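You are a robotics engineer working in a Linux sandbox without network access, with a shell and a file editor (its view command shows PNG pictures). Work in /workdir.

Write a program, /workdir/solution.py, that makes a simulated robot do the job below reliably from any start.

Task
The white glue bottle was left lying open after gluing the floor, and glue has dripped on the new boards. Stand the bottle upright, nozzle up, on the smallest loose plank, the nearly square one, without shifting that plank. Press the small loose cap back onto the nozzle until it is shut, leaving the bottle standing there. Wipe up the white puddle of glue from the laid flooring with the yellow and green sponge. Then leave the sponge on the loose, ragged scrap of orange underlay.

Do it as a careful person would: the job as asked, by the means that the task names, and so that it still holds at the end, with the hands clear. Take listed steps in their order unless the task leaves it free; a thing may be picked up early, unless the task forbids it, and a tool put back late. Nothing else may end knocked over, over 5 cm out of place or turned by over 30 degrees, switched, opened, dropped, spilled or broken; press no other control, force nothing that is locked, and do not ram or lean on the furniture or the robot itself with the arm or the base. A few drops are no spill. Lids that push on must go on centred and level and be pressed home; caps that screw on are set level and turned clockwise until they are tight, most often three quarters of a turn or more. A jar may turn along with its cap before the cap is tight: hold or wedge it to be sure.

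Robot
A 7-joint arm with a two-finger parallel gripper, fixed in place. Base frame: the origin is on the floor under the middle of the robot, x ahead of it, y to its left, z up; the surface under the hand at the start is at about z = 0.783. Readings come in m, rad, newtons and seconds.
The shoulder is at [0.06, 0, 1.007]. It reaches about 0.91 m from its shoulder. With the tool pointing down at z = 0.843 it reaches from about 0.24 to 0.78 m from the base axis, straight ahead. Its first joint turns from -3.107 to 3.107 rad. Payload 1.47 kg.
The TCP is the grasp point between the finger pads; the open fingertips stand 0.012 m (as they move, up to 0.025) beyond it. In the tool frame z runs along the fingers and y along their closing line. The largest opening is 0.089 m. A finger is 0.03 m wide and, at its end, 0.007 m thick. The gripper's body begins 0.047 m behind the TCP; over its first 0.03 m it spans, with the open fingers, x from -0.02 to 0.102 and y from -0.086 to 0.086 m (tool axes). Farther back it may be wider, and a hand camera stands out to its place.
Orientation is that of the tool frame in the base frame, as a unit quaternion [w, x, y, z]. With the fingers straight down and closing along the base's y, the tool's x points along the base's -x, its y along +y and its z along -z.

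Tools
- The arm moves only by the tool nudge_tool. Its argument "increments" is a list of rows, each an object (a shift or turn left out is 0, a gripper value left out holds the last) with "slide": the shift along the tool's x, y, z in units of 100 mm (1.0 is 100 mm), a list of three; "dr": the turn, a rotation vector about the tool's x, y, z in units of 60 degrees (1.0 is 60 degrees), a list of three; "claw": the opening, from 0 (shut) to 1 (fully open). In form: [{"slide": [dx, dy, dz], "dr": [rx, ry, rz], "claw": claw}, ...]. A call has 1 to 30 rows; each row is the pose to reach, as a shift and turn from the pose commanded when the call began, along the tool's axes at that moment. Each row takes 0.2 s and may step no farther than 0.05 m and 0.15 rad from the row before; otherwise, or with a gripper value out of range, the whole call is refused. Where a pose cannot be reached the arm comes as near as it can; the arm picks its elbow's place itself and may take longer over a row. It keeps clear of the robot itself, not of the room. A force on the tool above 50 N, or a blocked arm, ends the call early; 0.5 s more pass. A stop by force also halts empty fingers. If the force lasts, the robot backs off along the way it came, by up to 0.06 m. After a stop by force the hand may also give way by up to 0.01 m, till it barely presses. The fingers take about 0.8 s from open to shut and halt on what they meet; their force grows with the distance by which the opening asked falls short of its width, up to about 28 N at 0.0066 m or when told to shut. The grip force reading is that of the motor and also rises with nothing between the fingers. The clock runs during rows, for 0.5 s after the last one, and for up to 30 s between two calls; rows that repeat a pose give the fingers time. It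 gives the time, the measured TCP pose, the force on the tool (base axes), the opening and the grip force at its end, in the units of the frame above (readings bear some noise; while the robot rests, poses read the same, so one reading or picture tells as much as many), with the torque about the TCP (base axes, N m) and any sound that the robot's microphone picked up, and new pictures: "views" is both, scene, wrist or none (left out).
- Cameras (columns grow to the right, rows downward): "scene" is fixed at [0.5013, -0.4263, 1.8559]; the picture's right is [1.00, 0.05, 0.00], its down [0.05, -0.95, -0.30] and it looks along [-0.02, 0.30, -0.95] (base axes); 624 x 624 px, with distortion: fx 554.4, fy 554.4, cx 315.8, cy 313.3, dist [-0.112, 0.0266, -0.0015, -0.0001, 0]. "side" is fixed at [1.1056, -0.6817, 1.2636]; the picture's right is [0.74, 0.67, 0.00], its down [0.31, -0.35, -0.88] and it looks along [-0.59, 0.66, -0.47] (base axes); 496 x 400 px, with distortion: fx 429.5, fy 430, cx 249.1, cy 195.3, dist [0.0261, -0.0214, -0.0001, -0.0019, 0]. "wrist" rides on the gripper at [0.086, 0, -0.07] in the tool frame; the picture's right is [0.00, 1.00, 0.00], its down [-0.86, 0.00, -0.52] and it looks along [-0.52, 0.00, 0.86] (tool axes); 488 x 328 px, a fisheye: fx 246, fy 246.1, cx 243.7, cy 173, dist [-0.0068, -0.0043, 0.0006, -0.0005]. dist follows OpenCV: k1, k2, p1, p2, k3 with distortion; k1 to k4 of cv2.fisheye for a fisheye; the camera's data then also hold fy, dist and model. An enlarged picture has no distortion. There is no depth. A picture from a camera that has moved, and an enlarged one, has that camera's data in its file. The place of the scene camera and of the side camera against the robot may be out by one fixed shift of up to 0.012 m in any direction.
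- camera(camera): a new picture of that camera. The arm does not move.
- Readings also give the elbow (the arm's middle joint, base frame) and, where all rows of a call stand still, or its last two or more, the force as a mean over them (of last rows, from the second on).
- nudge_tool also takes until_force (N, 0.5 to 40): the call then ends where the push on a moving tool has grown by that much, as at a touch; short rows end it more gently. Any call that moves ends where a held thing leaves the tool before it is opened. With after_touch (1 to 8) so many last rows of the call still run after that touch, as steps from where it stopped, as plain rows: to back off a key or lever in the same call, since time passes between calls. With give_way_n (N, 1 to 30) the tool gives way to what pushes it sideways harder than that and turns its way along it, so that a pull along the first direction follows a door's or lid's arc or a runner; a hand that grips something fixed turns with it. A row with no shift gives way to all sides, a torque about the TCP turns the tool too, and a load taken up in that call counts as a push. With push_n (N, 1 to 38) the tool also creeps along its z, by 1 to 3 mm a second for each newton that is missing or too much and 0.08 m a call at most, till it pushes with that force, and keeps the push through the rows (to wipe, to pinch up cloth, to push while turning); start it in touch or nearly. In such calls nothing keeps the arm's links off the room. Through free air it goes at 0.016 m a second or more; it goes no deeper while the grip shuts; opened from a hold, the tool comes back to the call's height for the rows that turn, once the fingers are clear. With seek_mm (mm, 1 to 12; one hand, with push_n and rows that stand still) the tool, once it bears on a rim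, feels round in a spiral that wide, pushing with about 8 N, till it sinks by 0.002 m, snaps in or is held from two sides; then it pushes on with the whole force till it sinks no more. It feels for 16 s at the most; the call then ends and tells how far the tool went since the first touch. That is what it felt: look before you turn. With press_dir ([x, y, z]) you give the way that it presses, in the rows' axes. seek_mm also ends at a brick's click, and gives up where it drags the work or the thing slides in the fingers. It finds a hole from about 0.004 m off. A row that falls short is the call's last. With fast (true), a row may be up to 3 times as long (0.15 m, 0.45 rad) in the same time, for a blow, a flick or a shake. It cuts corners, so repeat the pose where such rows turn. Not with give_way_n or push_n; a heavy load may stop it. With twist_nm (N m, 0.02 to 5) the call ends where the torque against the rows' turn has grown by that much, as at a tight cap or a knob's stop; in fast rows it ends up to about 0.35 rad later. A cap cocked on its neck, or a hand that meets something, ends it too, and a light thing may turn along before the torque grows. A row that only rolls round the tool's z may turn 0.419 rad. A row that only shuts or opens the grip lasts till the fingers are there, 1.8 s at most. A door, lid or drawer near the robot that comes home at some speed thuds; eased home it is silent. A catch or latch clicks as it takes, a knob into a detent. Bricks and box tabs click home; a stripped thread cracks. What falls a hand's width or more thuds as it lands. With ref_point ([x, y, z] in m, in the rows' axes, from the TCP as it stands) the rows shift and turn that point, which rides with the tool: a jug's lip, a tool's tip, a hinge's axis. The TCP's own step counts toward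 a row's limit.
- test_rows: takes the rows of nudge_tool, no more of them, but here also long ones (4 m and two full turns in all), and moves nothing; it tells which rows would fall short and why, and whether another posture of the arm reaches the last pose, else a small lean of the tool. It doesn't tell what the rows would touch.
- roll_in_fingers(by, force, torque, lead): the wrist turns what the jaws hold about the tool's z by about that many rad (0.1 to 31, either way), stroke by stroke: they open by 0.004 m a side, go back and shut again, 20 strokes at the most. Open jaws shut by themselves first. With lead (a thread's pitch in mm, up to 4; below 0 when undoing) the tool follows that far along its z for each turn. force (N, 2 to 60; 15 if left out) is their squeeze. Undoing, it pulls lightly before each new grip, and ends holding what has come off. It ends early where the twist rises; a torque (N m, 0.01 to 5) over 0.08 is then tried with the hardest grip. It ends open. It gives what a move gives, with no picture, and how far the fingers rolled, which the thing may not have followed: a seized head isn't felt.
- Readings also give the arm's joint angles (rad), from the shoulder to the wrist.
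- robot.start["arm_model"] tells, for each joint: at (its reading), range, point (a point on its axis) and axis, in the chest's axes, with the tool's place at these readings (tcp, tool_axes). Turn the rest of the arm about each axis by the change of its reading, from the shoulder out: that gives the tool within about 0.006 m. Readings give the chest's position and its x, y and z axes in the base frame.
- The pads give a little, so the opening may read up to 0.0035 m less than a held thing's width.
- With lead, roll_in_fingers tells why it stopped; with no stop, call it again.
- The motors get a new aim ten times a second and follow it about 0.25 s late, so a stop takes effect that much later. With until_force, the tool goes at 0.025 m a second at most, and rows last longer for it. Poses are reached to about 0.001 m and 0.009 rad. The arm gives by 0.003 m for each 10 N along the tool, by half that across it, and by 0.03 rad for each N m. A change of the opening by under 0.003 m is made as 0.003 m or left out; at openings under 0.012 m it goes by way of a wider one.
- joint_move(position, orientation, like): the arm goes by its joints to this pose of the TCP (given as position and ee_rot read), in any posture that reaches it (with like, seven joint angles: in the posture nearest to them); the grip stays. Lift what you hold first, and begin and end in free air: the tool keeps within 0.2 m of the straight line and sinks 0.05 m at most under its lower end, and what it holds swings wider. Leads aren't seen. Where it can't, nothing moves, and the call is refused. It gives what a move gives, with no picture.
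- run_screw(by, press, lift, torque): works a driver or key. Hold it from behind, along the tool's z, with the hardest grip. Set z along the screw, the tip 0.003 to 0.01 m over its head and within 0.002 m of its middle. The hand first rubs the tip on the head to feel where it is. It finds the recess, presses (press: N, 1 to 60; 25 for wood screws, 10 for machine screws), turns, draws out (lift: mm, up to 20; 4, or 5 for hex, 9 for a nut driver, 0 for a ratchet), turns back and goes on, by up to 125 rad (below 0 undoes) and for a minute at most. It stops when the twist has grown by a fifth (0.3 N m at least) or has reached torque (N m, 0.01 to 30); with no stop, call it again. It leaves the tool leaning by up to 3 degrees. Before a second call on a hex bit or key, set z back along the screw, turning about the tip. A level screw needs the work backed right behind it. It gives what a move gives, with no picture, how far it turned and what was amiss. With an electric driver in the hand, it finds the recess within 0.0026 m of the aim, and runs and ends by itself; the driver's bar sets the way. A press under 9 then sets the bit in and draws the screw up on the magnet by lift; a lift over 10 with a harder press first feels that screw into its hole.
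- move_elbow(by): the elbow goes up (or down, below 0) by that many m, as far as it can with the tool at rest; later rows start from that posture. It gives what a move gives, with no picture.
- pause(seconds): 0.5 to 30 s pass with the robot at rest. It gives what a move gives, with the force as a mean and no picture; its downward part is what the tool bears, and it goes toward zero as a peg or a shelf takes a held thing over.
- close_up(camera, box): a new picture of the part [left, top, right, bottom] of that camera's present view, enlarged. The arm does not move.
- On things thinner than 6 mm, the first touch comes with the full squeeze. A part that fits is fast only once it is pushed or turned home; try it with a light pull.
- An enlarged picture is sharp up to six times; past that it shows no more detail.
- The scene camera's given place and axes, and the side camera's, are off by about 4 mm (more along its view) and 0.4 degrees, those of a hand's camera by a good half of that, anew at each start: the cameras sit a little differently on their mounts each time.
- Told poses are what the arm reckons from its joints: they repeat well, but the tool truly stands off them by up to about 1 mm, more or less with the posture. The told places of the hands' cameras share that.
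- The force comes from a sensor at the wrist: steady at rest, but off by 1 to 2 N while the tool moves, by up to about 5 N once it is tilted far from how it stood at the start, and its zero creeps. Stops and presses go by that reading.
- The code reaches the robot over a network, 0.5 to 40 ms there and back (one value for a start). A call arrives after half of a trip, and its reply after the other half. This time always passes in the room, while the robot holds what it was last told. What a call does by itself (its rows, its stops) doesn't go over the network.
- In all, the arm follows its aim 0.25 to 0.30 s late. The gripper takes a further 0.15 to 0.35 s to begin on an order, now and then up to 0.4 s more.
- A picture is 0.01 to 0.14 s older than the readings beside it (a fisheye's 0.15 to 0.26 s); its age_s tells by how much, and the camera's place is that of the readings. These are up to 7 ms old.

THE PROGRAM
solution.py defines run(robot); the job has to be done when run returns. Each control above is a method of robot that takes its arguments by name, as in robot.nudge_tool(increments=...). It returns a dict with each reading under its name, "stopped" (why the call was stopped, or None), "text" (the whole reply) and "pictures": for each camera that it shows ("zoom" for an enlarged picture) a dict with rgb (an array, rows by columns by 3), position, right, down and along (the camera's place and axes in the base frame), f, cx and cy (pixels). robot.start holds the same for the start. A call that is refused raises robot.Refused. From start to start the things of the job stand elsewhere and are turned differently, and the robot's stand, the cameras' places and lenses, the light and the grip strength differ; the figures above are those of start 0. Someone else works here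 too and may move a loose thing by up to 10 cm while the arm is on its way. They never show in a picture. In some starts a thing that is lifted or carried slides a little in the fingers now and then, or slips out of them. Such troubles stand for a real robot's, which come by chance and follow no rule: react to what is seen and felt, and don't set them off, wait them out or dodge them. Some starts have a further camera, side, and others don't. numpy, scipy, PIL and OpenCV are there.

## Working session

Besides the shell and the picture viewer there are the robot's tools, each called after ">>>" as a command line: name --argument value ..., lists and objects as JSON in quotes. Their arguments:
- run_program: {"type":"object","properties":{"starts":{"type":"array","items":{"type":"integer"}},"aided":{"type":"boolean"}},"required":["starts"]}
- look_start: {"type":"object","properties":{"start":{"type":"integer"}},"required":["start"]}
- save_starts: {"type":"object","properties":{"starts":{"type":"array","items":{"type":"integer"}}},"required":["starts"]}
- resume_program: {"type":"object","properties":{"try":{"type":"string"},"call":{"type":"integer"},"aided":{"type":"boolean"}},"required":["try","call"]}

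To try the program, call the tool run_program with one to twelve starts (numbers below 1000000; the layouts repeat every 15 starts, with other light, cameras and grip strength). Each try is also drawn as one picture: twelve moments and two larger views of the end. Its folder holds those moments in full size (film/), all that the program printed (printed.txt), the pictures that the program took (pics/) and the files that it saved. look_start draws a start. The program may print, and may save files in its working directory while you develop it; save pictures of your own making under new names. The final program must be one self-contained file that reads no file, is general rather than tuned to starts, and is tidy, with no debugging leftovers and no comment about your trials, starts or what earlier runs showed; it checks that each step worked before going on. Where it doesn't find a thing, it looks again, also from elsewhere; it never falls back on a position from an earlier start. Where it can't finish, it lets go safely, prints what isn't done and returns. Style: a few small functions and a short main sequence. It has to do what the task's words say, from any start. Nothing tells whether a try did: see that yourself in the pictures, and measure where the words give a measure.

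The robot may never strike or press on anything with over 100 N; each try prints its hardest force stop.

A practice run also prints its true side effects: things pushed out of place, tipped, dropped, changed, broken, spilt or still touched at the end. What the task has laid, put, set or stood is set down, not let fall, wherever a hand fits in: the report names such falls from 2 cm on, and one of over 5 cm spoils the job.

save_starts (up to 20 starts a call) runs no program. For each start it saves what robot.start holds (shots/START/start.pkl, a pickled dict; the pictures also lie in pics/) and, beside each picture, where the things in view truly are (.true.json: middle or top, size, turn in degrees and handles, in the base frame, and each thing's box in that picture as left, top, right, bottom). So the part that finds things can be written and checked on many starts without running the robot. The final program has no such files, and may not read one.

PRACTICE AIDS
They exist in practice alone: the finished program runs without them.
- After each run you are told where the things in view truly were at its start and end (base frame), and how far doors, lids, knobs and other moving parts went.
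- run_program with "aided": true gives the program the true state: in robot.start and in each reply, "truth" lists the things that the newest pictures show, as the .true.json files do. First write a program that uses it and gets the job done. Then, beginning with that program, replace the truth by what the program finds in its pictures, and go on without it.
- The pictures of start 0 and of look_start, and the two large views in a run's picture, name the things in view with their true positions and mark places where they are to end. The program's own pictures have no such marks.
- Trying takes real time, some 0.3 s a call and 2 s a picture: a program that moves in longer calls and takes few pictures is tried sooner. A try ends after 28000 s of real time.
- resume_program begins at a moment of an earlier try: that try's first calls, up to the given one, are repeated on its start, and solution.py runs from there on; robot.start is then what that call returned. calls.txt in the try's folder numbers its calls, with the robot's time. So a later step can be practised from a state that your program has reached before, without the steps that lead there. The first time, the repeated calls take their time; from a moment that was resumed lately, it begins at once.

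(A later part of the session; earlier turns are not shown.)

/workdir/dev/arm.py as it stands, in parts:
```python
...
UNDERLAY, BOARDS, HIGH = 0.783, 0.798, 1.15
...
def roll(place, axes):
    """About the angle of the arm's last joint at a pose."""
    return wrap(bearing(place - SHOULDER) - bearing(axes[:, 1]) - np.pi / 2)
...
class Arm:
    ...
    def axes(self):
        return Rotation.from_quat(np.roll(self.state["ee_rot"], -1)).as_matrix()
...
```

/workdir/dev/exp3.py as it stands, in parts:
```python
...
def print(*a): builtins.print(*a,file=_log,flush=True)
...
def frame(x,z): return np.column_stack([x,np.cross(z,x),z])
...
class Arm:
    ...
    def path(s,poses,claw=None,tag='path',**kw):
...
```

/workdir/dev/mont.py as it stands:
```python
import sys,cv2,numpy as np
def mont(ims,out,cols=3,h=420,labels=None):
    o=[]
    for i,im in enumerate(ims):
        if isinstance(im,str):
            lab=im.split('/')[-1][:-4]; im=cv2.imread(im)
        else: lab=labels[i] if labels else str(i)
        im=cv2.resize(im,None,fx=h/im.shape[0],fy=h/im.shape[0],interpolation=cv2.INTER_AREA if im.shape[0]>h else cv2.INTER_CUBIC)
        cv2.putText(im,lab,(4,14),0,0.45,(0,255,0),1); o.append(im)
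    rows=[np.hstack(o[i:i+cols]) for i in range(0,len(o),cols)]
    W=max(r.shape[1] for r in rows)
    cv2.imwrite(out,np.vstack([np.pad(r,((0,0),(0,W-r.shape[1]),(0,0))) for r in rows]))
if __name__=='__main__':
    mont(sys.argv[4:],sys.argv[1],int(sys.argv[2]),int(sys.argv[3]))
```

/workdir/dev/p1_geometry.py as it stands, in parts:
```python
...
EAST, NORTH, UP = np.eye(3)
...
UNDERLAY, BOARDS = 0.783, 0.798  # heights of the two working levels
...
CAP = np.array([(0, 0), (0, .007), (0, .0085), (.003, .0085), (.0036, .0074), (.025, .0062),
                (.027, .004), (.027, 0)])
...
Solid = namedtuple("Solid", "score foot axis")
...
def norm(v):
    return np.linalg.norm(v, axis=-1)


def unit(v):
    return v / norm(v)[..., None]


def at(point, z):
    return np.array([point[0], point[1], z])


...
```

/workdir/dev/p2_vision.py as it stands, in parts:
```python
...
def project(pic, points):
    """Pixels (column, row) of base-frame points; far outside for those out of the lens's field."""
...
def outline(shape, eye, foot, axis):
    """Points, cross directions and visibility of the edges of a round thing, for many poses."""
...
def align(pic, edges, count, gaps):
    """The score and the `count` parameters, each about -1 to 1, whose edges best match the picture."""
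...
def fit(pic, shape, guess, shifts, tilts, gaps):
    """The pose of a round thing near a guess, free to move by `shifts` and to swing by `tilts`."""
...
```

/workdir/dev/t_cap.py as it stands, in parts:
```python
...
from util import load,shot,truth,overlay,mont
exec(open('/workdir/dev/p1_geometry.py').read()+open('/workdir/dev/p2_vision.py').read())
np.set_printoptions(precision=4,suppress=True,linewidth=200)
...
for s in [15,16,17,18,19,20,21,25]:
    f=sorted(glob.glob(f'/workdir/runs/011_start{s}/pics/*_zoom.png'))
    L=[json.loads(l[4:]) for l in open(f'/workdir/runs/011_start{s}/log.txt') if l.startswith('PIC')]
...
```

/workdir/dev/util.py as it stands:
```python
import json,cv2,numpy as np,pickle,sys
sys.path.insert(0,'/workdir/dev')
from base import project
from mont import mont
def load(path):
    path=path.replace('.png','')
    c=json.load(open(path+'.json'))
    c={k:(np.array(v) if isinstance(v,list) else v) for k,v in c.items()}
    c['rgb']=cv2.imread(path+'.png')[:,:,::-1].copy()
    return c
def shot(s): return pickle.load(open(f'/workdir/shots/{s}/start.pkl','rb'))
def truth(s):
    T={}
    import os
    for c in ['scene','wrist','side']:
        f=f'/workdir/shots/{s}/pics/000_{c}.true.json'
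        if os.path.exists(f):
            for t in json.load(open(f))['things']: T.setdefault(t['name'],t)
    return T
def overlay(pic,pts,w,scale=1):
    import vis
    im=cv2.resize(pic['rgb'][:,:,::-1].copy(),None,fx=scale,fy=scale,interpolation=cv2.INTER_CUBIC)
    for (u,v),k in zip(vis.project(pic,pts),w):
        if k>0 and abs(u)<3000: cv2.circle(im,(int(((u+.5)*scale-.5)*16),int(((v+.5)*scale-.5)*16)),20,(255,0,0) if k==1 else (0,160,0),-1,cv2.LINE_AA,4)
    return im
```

View /workdir/pics/m.png

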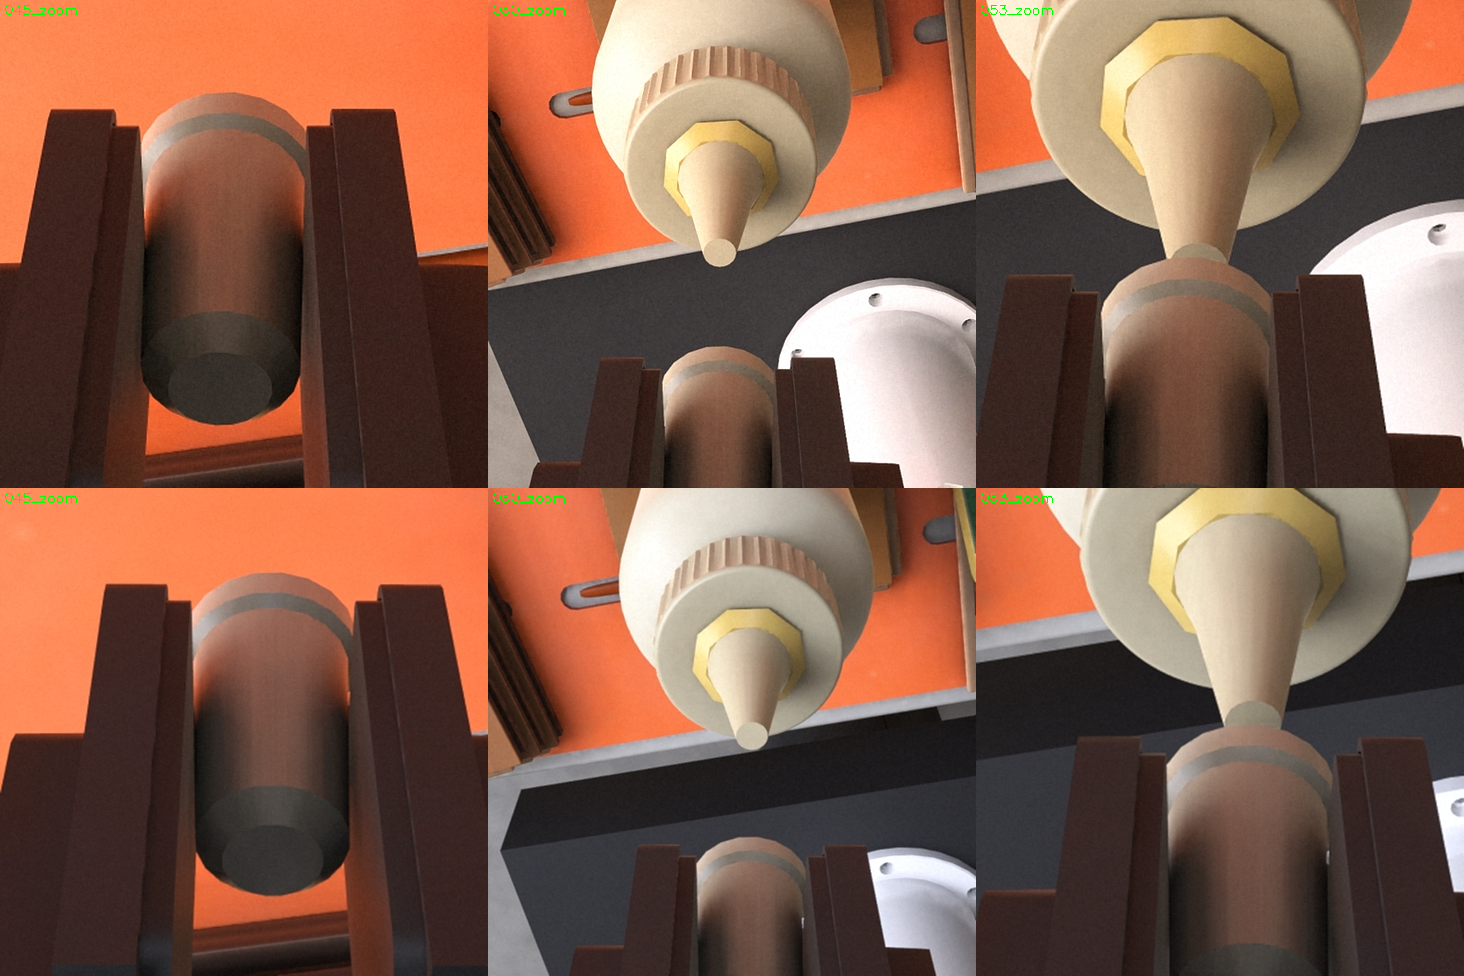

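```bash
cd /workdir; for d in runs/008_* runs/007_*; do echo -n "$d: "; grep -h "inhand nozzle" $d/log.txt $d/printed.txt 2>/dev/null | sed 's/ *inhand nozzle cap//; s/\] \([0-9]*\) \[.*/] \1/' | uniq | tr -s ' ' | tr '\n' ';' | cut -c1-200; echo; done; for d in runs/008_*; do echo -n "$d: "; grep -h "inhand floor" $d/log.txt | sed 's/ *inhand floor glue bottle//; s/\] \([0-9]*\) \[.*/] \1/' | uniq | tr -s ' ' | tr '\n' ';' | cut -c1-200; echo; done
```

```text
runs/008_start11:  [ 0.0003 -0.0001 0.0205] 1; [ 0.0004 -0.0001 0.021 ] 0; [-0. 0.0005 0.0203] 1; [-0.0001 -0.0002 0.0215] 1; [ 0.0005 -0.0002 0.0209] 1; [ 0.0005 -0.0003 0.0206] 1; [0.0001 0.0004 0.0216] 0;

runs/008_start12:  [-0.0001 -0.0009 0.0204] 0; [-0. -0.0017 0.0201] 1; [ 0.0003 -0.0008 0.0213] 0; [-0.0007 -0.0006 0.0211] 1; [-0. -0.0008 0.021 ] 1; [ 0. -0.0006 0.0206] 1; [-0.0013 0.0004 0.0214] 0;

runs/008_start13:  [-0.0001 -0.0005 0.0209] 1; [ 0.0007 -0.0005 0.0209] 0; [-0.0001 0.0004 0.0209] 0; [ 0.0006 -0.0001 0.021 ] 1; [-0.0004 -0.0006 0.0217] 0; [ 0.0007 -0.0003 0.0206] 1; [-0.0005 0.0004 0.0216] 0;

runs/008_start14: 
runs/008_start15:  [0.0001 0.0006 0.0211] 0; [0.0002 0.0003 0.0213] 1; [0.0005 0.0004 0.0237] 4; [0.0002 0.0005 0.0237] 4; [-0.0003 0. 0.0241] 4; [-0.0003 -0.0001 0.0223] 0; [ 0.001 -0.0004 0.0238] 0;

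runs/008_start16:  [0.0001 0.0003 0.0211] 1; [-0.0049 -0.0197 0.0737] 87; [-0.006 -0.0166 0.0755] 95; [-0.006 -0.0167 0.0755] 95;

runs/008_start17:  [ 0.0004 -0.0002 0.0213] 0; [ 0.0007 -0.0002 0.0219] 1; [ 0.0005 -0.0001 0.0219] 0; [0.0006 0.0003 0.0216] 1; [ 0.0011 -0. 0.0216] 0; [0.0009 0.0004 0.0214] 1; [-0.0011 -0.0003 0.0224] 0;

runs/008_start18:  [0. 0.0004 0.0206] 1; [0.0001 0.0005 0.0211] 1; [0.0007 0.0003 0.0208] 1; [0.0007 0.0004 0.0213] 1; [0.0009 0.0003 0.0209] 1; [-0.0001 0.0004 0.0205] 1; [0.0003 0.0007 0.0214] 0;

runs/008_start19:  [-0.0004 -0.0002 0.0211] 1; [-0.001 0.0004 0.0216] 1; [-0.0008 -0. 0.0239] 4; [-0.0005 0.0002 0.0245] 4; [-0.0007 0.0003 0.0242] 4; [-0.0007 -0.0001 0.0227] 0; [ 0.0001 -0.0007 0.0238] 0;

runs/008_start20:  [-0.0002 -0.0003 0.0209] 0; [-0.0006 -0.0006 0.0211] 1; [-0.0005 -0.0008 0.0215] 1; [-0.001 -0.0005 0.0214] 1; [-0.0009 -0.0004 0.0214] 1; [-0.0008 -0.0001 0.0207] 1; [-0.0004 0.0005 0.0216] 0;

runs/008_start21: 
runs/008_start22:  [0.0004 0. 0.0209] 1; [-0.0001 -0.0001 0.0206] 1; [ 0.0005 -0.0004 0.0208] 1; [0.0001 0.0005 0.0216] 1; [ 0.0003 -0.0003 0.0207] 1; [ 0.0001 -0.0004 0.0208] 1; [0.0001 0.001 0.0216] 0;

runs/007_start10:  [0. 0. 0.0214] 1; [-0.0001 -0.0001 0.0212] 0; [-0.0001 -0.0002 0.0219] 1; [0.0005 0.0001 0.0221] 0; [-0.0001 0.0007 0.0215] 1; [0.0005 0. 0.021 ] 0; [-0.0005 0.0001 0.022 ] 0;

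runs/007_start2:  [ 0.0003 -0. 0.0201] 1; [-0.0001 -0.0002 0.0207] 1; [0.0015 0.0004 0.023 ] 4; [0.001 0. 0.0251] 2; [ 0.0011 -0.0003 0.0257] 2; [ 0.0007 -0. 0.0239] 1; [-0.0007 0.0005 0.026 ] 0;

runs/007_start3: 
runs/007_start4:  [0.0002 0.0002 0.0211] 0; [-0. 0.0001 0.0214] 0; [0. 0.0005 0.022 ] 0; [0. 0.0001 0.0219] 0; [-0.0004 0.0002 0.0214] 1; [0.0005 0.0004 0.0211] 1; [-0.0009 -0.0004 0.0222] 0;

runs/007_start5:  [-0. -0.0004 0.0209] 0; [-0. -0.0001 0.0215] 1; [-0.0004 0.0002 0.0206] 1; [-0.0003 -0.0002 0.0207] 1; [0.0001 0.0004 0.0212] 1; [ 0.0001 -0.0006 0.0206] 0; [-0.0004 -0.0002 0.0216] 0;

runs/007_start6:  [ 0.0002 -0.0014 0.0215] 1; [-0.0011 -0.0006 0.0215] 1; [-0.0008 -0.0016 0.0216] 1; [-0.0007 -0.0013 0.0221] 1; [-0.0004 -0.0007 0.022 ] 1; [-0.0014 -0.0006 0.0214] 1; [-0.0002 0.0004 0.0225] 0;

runs/007_start7:  [-0.0001 -0.0002 0.0211] 1; [-0.0002 0.0001 0.021 ] 1; [0.0002 0.0001 0.0207] 1; [ 0.0002 -0.0003 0.0216] 0; [ 0.0001 -0.0003 0.0212] 1; [0.0006 0.0002 0.0207] 1; [-0.0005 0.0003 0.0214] 0;

runs/007_start8:  [0. 0.0001 0.0206] 1; [ 0.0002 -0. 0.0201] 1; [-0.0002 0.0001 0.0206] 0; [0.0002 0.0004 0.0202] 1; [0.0003 0.0001 0.0208] 0; [0.0003 0.0002 0.0201] 1; [-0.0007 0.0011 0.021 ] 0;

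runs/008_start11:  [0.0334 0.0005 0.0011] 90; [ 0.0338 -0.0003 0.001 ] 90; [0.0335 0.0007 0.0009] 90; [0.0335 0.0003 0.001 ] 90; [0.0334 0.0002 0.0011] 90; [ 0.0003 -0.0005 -0.0015] 90; [ 0.0003 0.0001 -0.0019] 90; [ 0

runs/008_start12:  [ 0.0344 -0.0015 0.0006] 90; [ 0.034 -0.001 0.0004] 90; [ 0.0353 -0.0002 0.0006] 90; [ 0.0348 -0.0008 0.0008] 90; [0.0354 0.0001 0.0009] 90; [-0. 0.0009 -0.0018] 90; [ 0.0005 0.0001 -0.0014] 90; [-0.

runs/008_start13:  [ 0.0346 -0.0004 0.0009] 90; [0.0344 0.0001 0.0008] 90; [0.0348 0.0003 0.0011] 91; [ 0.0351 -0.0005 0.0013] 90; [ 0.0351 -0.0003 0.0013] 90; [ 0.0011 -0.0003 -0.0016] 90; [ 0.0008 0. -0.0019] 90; [ 0

runs/008_start14:  [ 0.034 -0.0003 0.0017] 90; [ 0.0333 -0.0009 0.0014] 91; [0.0345 0.0001 0.0022] 90; [0.0339 0. 0.0016] 90; [ 0.0012 0.0009 -0.0017] 90; [ 0.0014 0.0002 -0.0022] 90; [-0.0215 -0.0179 0.0987] 90; [-0.0

runs/008_start15:  [0.0338 0.0004 0.0014] 90; [0.0337 0.0005 0.0013] 91; [ 0.0334 -0.0002 0.0016] 91; [0.033 0.0005 0.0014] 90; [0.0334 0.0009 0.0014] 90; [ 0.0001 -0.0004 -0.0028] 90; [ 0.0001 0. -0.0029] 90; [ 0.0001

runs/008_start16:  [ 0.0334 -0.0001 0.0012] 90; [ 0.0343 -0. 0.0011] 90; [ 0.0339 -0.0003 0.0009] 90; [ 0.034 -0.0001 0.0017] 90; [ 0.0007 0.0004 -0.0019] 90; [ 0.0013 0. -0.0023] 90; [ 0.0007 -0.0001 -0.0013] 67; [ 0.

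runs/008_start17:  [0.0345 0.0005 0.0017] 90; [0.034 0.0006 0.0014] 91; [0.0337 0.0007 0.0012] 90; [ 0.034 -0.0002 0.0017] 90; [0.0344 0.0006 0.0018] 90; [ 0.0014 0.0002 -0.0015] 90; [ 0.0014 0.0001 -0.0016] 90; [ 0.00

runs/008_start18:  [0.0344 0. 0.0003] 90; [0.035 0.0001 0.0006] 90; [0.0343 0. 0.0006] 90; [ 0.0344 -0.0003 0.0003] 90; [0.0346 0.0002 0.0007] 90; [ 0.0019 -0.0001 -0.001 ] 90; [ 0.0013 0. -0.001 ] 90; [ 0.0018 -0.0007

runs/008_start19:  [ 0.0333 -0.0001 0.0015] 90; [ 0.0333 -0.0002 0.0014] 90; [ 0.0326 -0.0002 0.0072] 92; [0.0327 0. 0.0089] 92; [0.0323 0.0011 0.0101] 90; [ 0.0013 0.0001 -0.0007] 90; [ 0.0009 0.0001 -0.0008] 90; [ 0.

runs/008_start20:  [ 0.0334 -0.0006 0.0009] 90; [ 0.0336 -0.0006 0.0003] 91; [0.0329 0.0001 0.0007] 90; [ 0.0335 -0.0008 0.0009] 90; [0.0329 0.0001 0.0007] 90; [ 0.0008 0.0009 -0.0015] 90; [ 0.001 -0.0002 -0.0016] 90; 

runs/008_start21:  [0.0328 0. 0.0046] 90; [ 0.0329 -0.0004 0.0046] 90; [ 0.0321 -0.0004 0.0103] 91; [ 0.0316 -0.0001 0.0093] 91; [ 0.0314 -0. 0.0105] 90; [ 0.0007 -0.0002 -0.0016] 90; [-0.0217 0.005 0.0548] 90; [-0.021

runs/008_start22:  [ 0.0344 -0.0006 0.0006] 90; [0.0353 0.0002 0.0004] 90; [0.0347 0.0003 0.0001] 90; [ 0.0332 -0.0001 0.0015] 90; [0.0326 0.0001 0.0043] 90; [ 0.0008 0.0006 -0.0014] 90; [ 0.0006 0.0001 -0.0019] 91; [ 
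```

```bash
cd /workdir; python - <<'E'
s=open('dev/p1_geometry.py').read()
s=s.replace('''
Patch =''','''# Edges of one fully open finger in the tool frame.
FINGER = np.array([[(.014, .0465, .011), (.014, .0505, .011)], [(.011, .0444, .0098), (-.011, .0444, .0098)],
                   [(-.0141, .0444, .007), (-.0141, .0444, -.015)], [(.015, .0522, .008), (.015, .0522, -.002)]])

Patch =''')
open('dev/p1_geometry.py','w').write(s)
s=open('dev/p2_vision.py').read()
s+='''def mount_error(pic, place, axes):
    """A score, and how far the wrist camera is off its told place (tool axes), from the open fingers."""
    starts, ends = np.vstack([FINGER, FINGER * [1, -1, 1]]).swapaxes(0, 1) @ axes.T + place
    points = np.linspace(starts, ends, 8)
    across = unit(np.cross(ends - starts, points - pic["position"])).reshape(-1, 3)
    score, best = align(pic, lambda values: (points.reshape(-1, 3) - 0.003 * values[:, None], across,
                                             np.ones((1, len(across)))), 3, [0.002, 0.001, 0.0005])
    return score, 0.003 * best @ axes


'''
open('dev/p2_vision.py','w').write(s)
E
cat > dev/t_mount.py <<'E'
import sys,time,glob,json; sys.path.insert(0,'/workdir/dev')
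from util import load,shot,truth,overlay,mont
exec(open('/workdir/dev/p1_geometry.py').read()+open('/workdir/dev/p2_vision.py').read())
np.set_printoptions(precision=1,suppress=True,linewidth=200)
s0=shot(0); w0=s0['pictures']['wrist']; R0=Rotation.from_quat(np.roll(s0['ee_rot'],-1)).as_matrix()
C0=R0.T@np.column_stack([w0['right'],w0['down'],w0['along']]); off=R0.T@(w0['position']-s0['position'])
def toolpose(pic):
    R=np.column_stack([pic['right'],pic['down'],pic['along']])@np.linalg.inv(C0); return pic['position']-R@off,R
if __name__=='__main__':
  for s in [15,16,17,18,19,20,21,22,25]:
    d=f'/workdir/runs/011_start{s}/pics/'
    W=[load(f) for f in sorted(glob.glob(d+'*_wrist.png'))]
    res=[mount_error(w,*toolpose(w)) for w in W]
    E=np.array([e for _,e in res])*1000
    print(s,np.round([r[0]*100 for r in res]),'best',E[np.argmax([r[0] for r in res])],'med',np.median(E,0),'sd',E.std(0),end=' ')
    z=load(sorted(glob.glob(d+'*_zoom.png'))[2]); p,R=toolpose(W[5])
    c=np.array(truth(s)['short plank']['centre'])+[.202,-.137,.0065]; c[:2]=c[:2].round(2)
    for e in [0*E[0],E[np.argmax([r[0] for r in res])]]:
        z2=dict(z,position=z['position']+R@e/1000)
        r=fit(z2,CAP,Solid(0,at(c,UNDERLAY),UP),0.003*np.eye(3)[:2],[],[.002,.001,.0004,.0002])
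        print('| xy',R.T@(r.foot-at(c,UNDERLAY))*1000,end=' ')
    r=fit(z2,CAP,r,[0.003*unit(r.foot-z2['position']),0.0003*EAST,0.0003*NORTH],[],[.0004,.0002,.0002]); print('free',R.T@(r.foot-at(c,UNDERLAY))*1000)
E
python dev/t_mount.py
```

```text
15 [78. 56. 66. 75. 70. 74. 72.] best [-0.2  1.3  3.5] med [-0.   1.4  3.1] sd [0.1 0.1 0.2] | xy [-2.7 -2.2 -0. ] | xy [-1.  -0.8 -0. ] free [-2.  -0.8  1.9]
16 [85. 63. 71. 80. 79. 80. 71.] best [-0.4 -1.3  4.4] med [-0.4 -1.2  4.2] sd [0.  0.  0.2] | xy [-2.4  1.   0. ] | xy [-0.5 -0.3 -0. ] free [-1.6 -0.3  2. ]
17 [83. 66. 77. 78. 72. 77. 76.] best [-2.4 -0.   3.9] med [-2.4  0.   3.9] sd [0.  0.  0.1] | xy [ 0.6 -0.1  0. ] | xy [ 0.1 -0.1  0. ] free [ 0.4 -0.1 -0.6]
18 [85. 61. 66. 78. 70. 78. 73.] best [ 1.2 -0.3 -3.4] med [ 1.2 -0.3 -3.5] sd [0.1 0.  0.3] | xy [ 1.2 -0.4  0. ] | xy [ 0.7 -0.9  0. ] free [-0.5 -0.9  2.3]
19 [74. 64. 61. 78. 75. 75. 71.] best [ 0.5  1.  -2.1] med [ 0.4  1.  -2.1] sd [0.  0.  0.1] | xy [ 0.9 -0.4  0. ] | xy [ 0.3  0.6 -0. ] free [0.1 0.6 0.3]
20 [73. 63. 62. 76. 77. 72. 78.] best [ 2.4  2.6 -1.6] med [ 2.   2.5 -1. ] sd [0.2 0.  0.2] | xy [-1.4 -1.3 -0. ] | xy [0.2 1.2 0. ] free [0.1 1.2 0.2]
21 [72. 67. 56. 73. 71. 71. 77.] best [-1.9  0.7  1.2] med [-2.   0.6  1.3] sd [0.1 0.  0.1] | xy [ 0.3 -0.2 -0. ] | xy [-1.   0.4 -0. ] free [-1.9  0.4  1.7]
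22 [76. 65. 74. 75. 73. 76. 74.] best [ 1.5  2.4 -2.4] med [ 1.5  2.4 -2.3] sd [0.  0.  0.1] | xy [-0.3 -2.4 -0. ] | xy [-0.1 -0.1 -0. ] free [-1.3 -0.1  2.2]
25 [83. 63. 74. 80. 73. 79. 74.] best [1.3 0.1 0.7] med [1.4 0.1 0.7] sd [0.1 0.  0.2] | xy [-2.5  0.4  0. ] | xy [-0.8  0.4  0. ] free [-1.8  0.4  2. ]
```

```bash
cd /workdir; cat > dev/t_noz.py <<'E'
import sys,re; sys.path.insert(0,'/workdir/dev')
from t_mount import *
np.set_printoptions(precision=1,suppress=True,linewidth=200)
data=[]
for d in sorted(glob.glob('/workdir/runs/008_*')):
    f=sorted(glob.glob(d+'/pics/*_zoom.png'))
    if len(f)<4: continue
    w=load(d+'/pics/000_wrist.png'); e=mount_error(w,*toolpose(w))[1]
    z=load(f[2]); wn=[g for g in sorted(glob.glob(d+'/pics/*_wrist.png')) if g<f[2]][-1]
    p,R=toolpose(load(wn)); z['position']=z['position']+R@e
    data.append((z,at(p,BOARDS),R))
def shape(v):
    a,b,c,dd,e,f,g,h,i,j,k=v
    return np.array([(.15,.0305),(a,.0305),(a+.007,b),(.186,.018),(c,dd),(e,dd),(e,f),(g,f),(h,i),(h+.004,j),(.238,k),(.238,0)])
v=np.array([.168,.0275,.1865,.0195,.2055,.0112,.207,.2095,.0085,.0068,.0026])
def scores(sh,feet,gap):
    out=[]
    for (z,_,_),foot,image in zip(data,feet,images):
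        p,a,vis=outline(sh,z['position'],foot[None],UP[None])
        ch=norm(np.subtract(*(cv2.remap(image,project(z,p+s*gap*a),None,cv2.INTER_LINEAR) for s in (1,-1))))
        out.append(((ch/(ch+25))*vis).sum()/vis.sum())
    return np.mean(out)
for gap in [0.0008,0.0005,0.0003,0.0003]:
    images=[cv2.GaussianBlur(z['rgb'],(0,0),0.6*gap/(0.16/z['f'])).astype(np.float32) for z,_,_ in data]
    rs=[fit(z,shape(v),Solid(0,foot,UP),0.003*np.eye(3)[:2],[],[.002,.001,gap]) for z,foot,R in data]
    feet=[r.foot for r in rs]
    print(np.round([r.score*100 for r in rs]),np.mean([R.T@(r.foot-foot)*1000 for r,(z,foot,R) in zip(rs,data)],0),np.std([R.T@(r.foot-foot)*1000 for r,(z,foot,R) in zip(rs,data)],0))
    for it in range(2):
      for i in range(len(v)):
        c=[v+np.eye(len(v))[i]*d for d in np.linspace(-gap,gap,7)]
        c=[x for x in c if np.all(np.diff(shape(x)[:,0])>=0)]
        v=c[np.argmax([scores(shape(x),feet,gap) for x in c])]
    print(v*1000)
ims=[]
for (z,_,_),foot in list(zip(data,feet))[:2]:
    p,_,vis=outline(shape(v),z['position'],foot[None],UP[None]); ims.append(overlay(z,p[0],vis[0],2.5)[:800,150:1050])
mont(ims,'/workdir/pics/m.png',2,700)
E
python dev/t_noz.py
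```

```text
[66. 66. 65. 66. 65. 65. 63. 64. 64.] [-0.5 -0.5 -0. ] [1.  1.1 0. ]
[168.3  28.3 186.8  19.8 205.8  11.5 207.5 210.    8.5   7.1   2.9]
[66. 66. 66. 65. 65. 65. 64. 62. 64.] [-0.5 -0.4 -0. ] [0.8 1.  0. ]
[168.8  28.6 187.3  19.8 205.8  11.3 207.2 210.    9.    7.1   2.7]
[61. 61. 60. 60. 59. 59. 58. 56. 59.] [-0.4 -0.4 -0. ] [0.9 1.  0. ]
[168.5  28.8 187.3  19.5 205.6  11.3 207.1 210.    9.4   7.1   2.8]
[62. 63. 61. 63. 60. 62. 59. 61. 59.] [-0.3 -0.3 -0. ] [0.8 1.  0. ]
[168.5  28.7 186.7  19.5 205.7  11.3 206.5 210.3   9.5   7.1   2.8]
```

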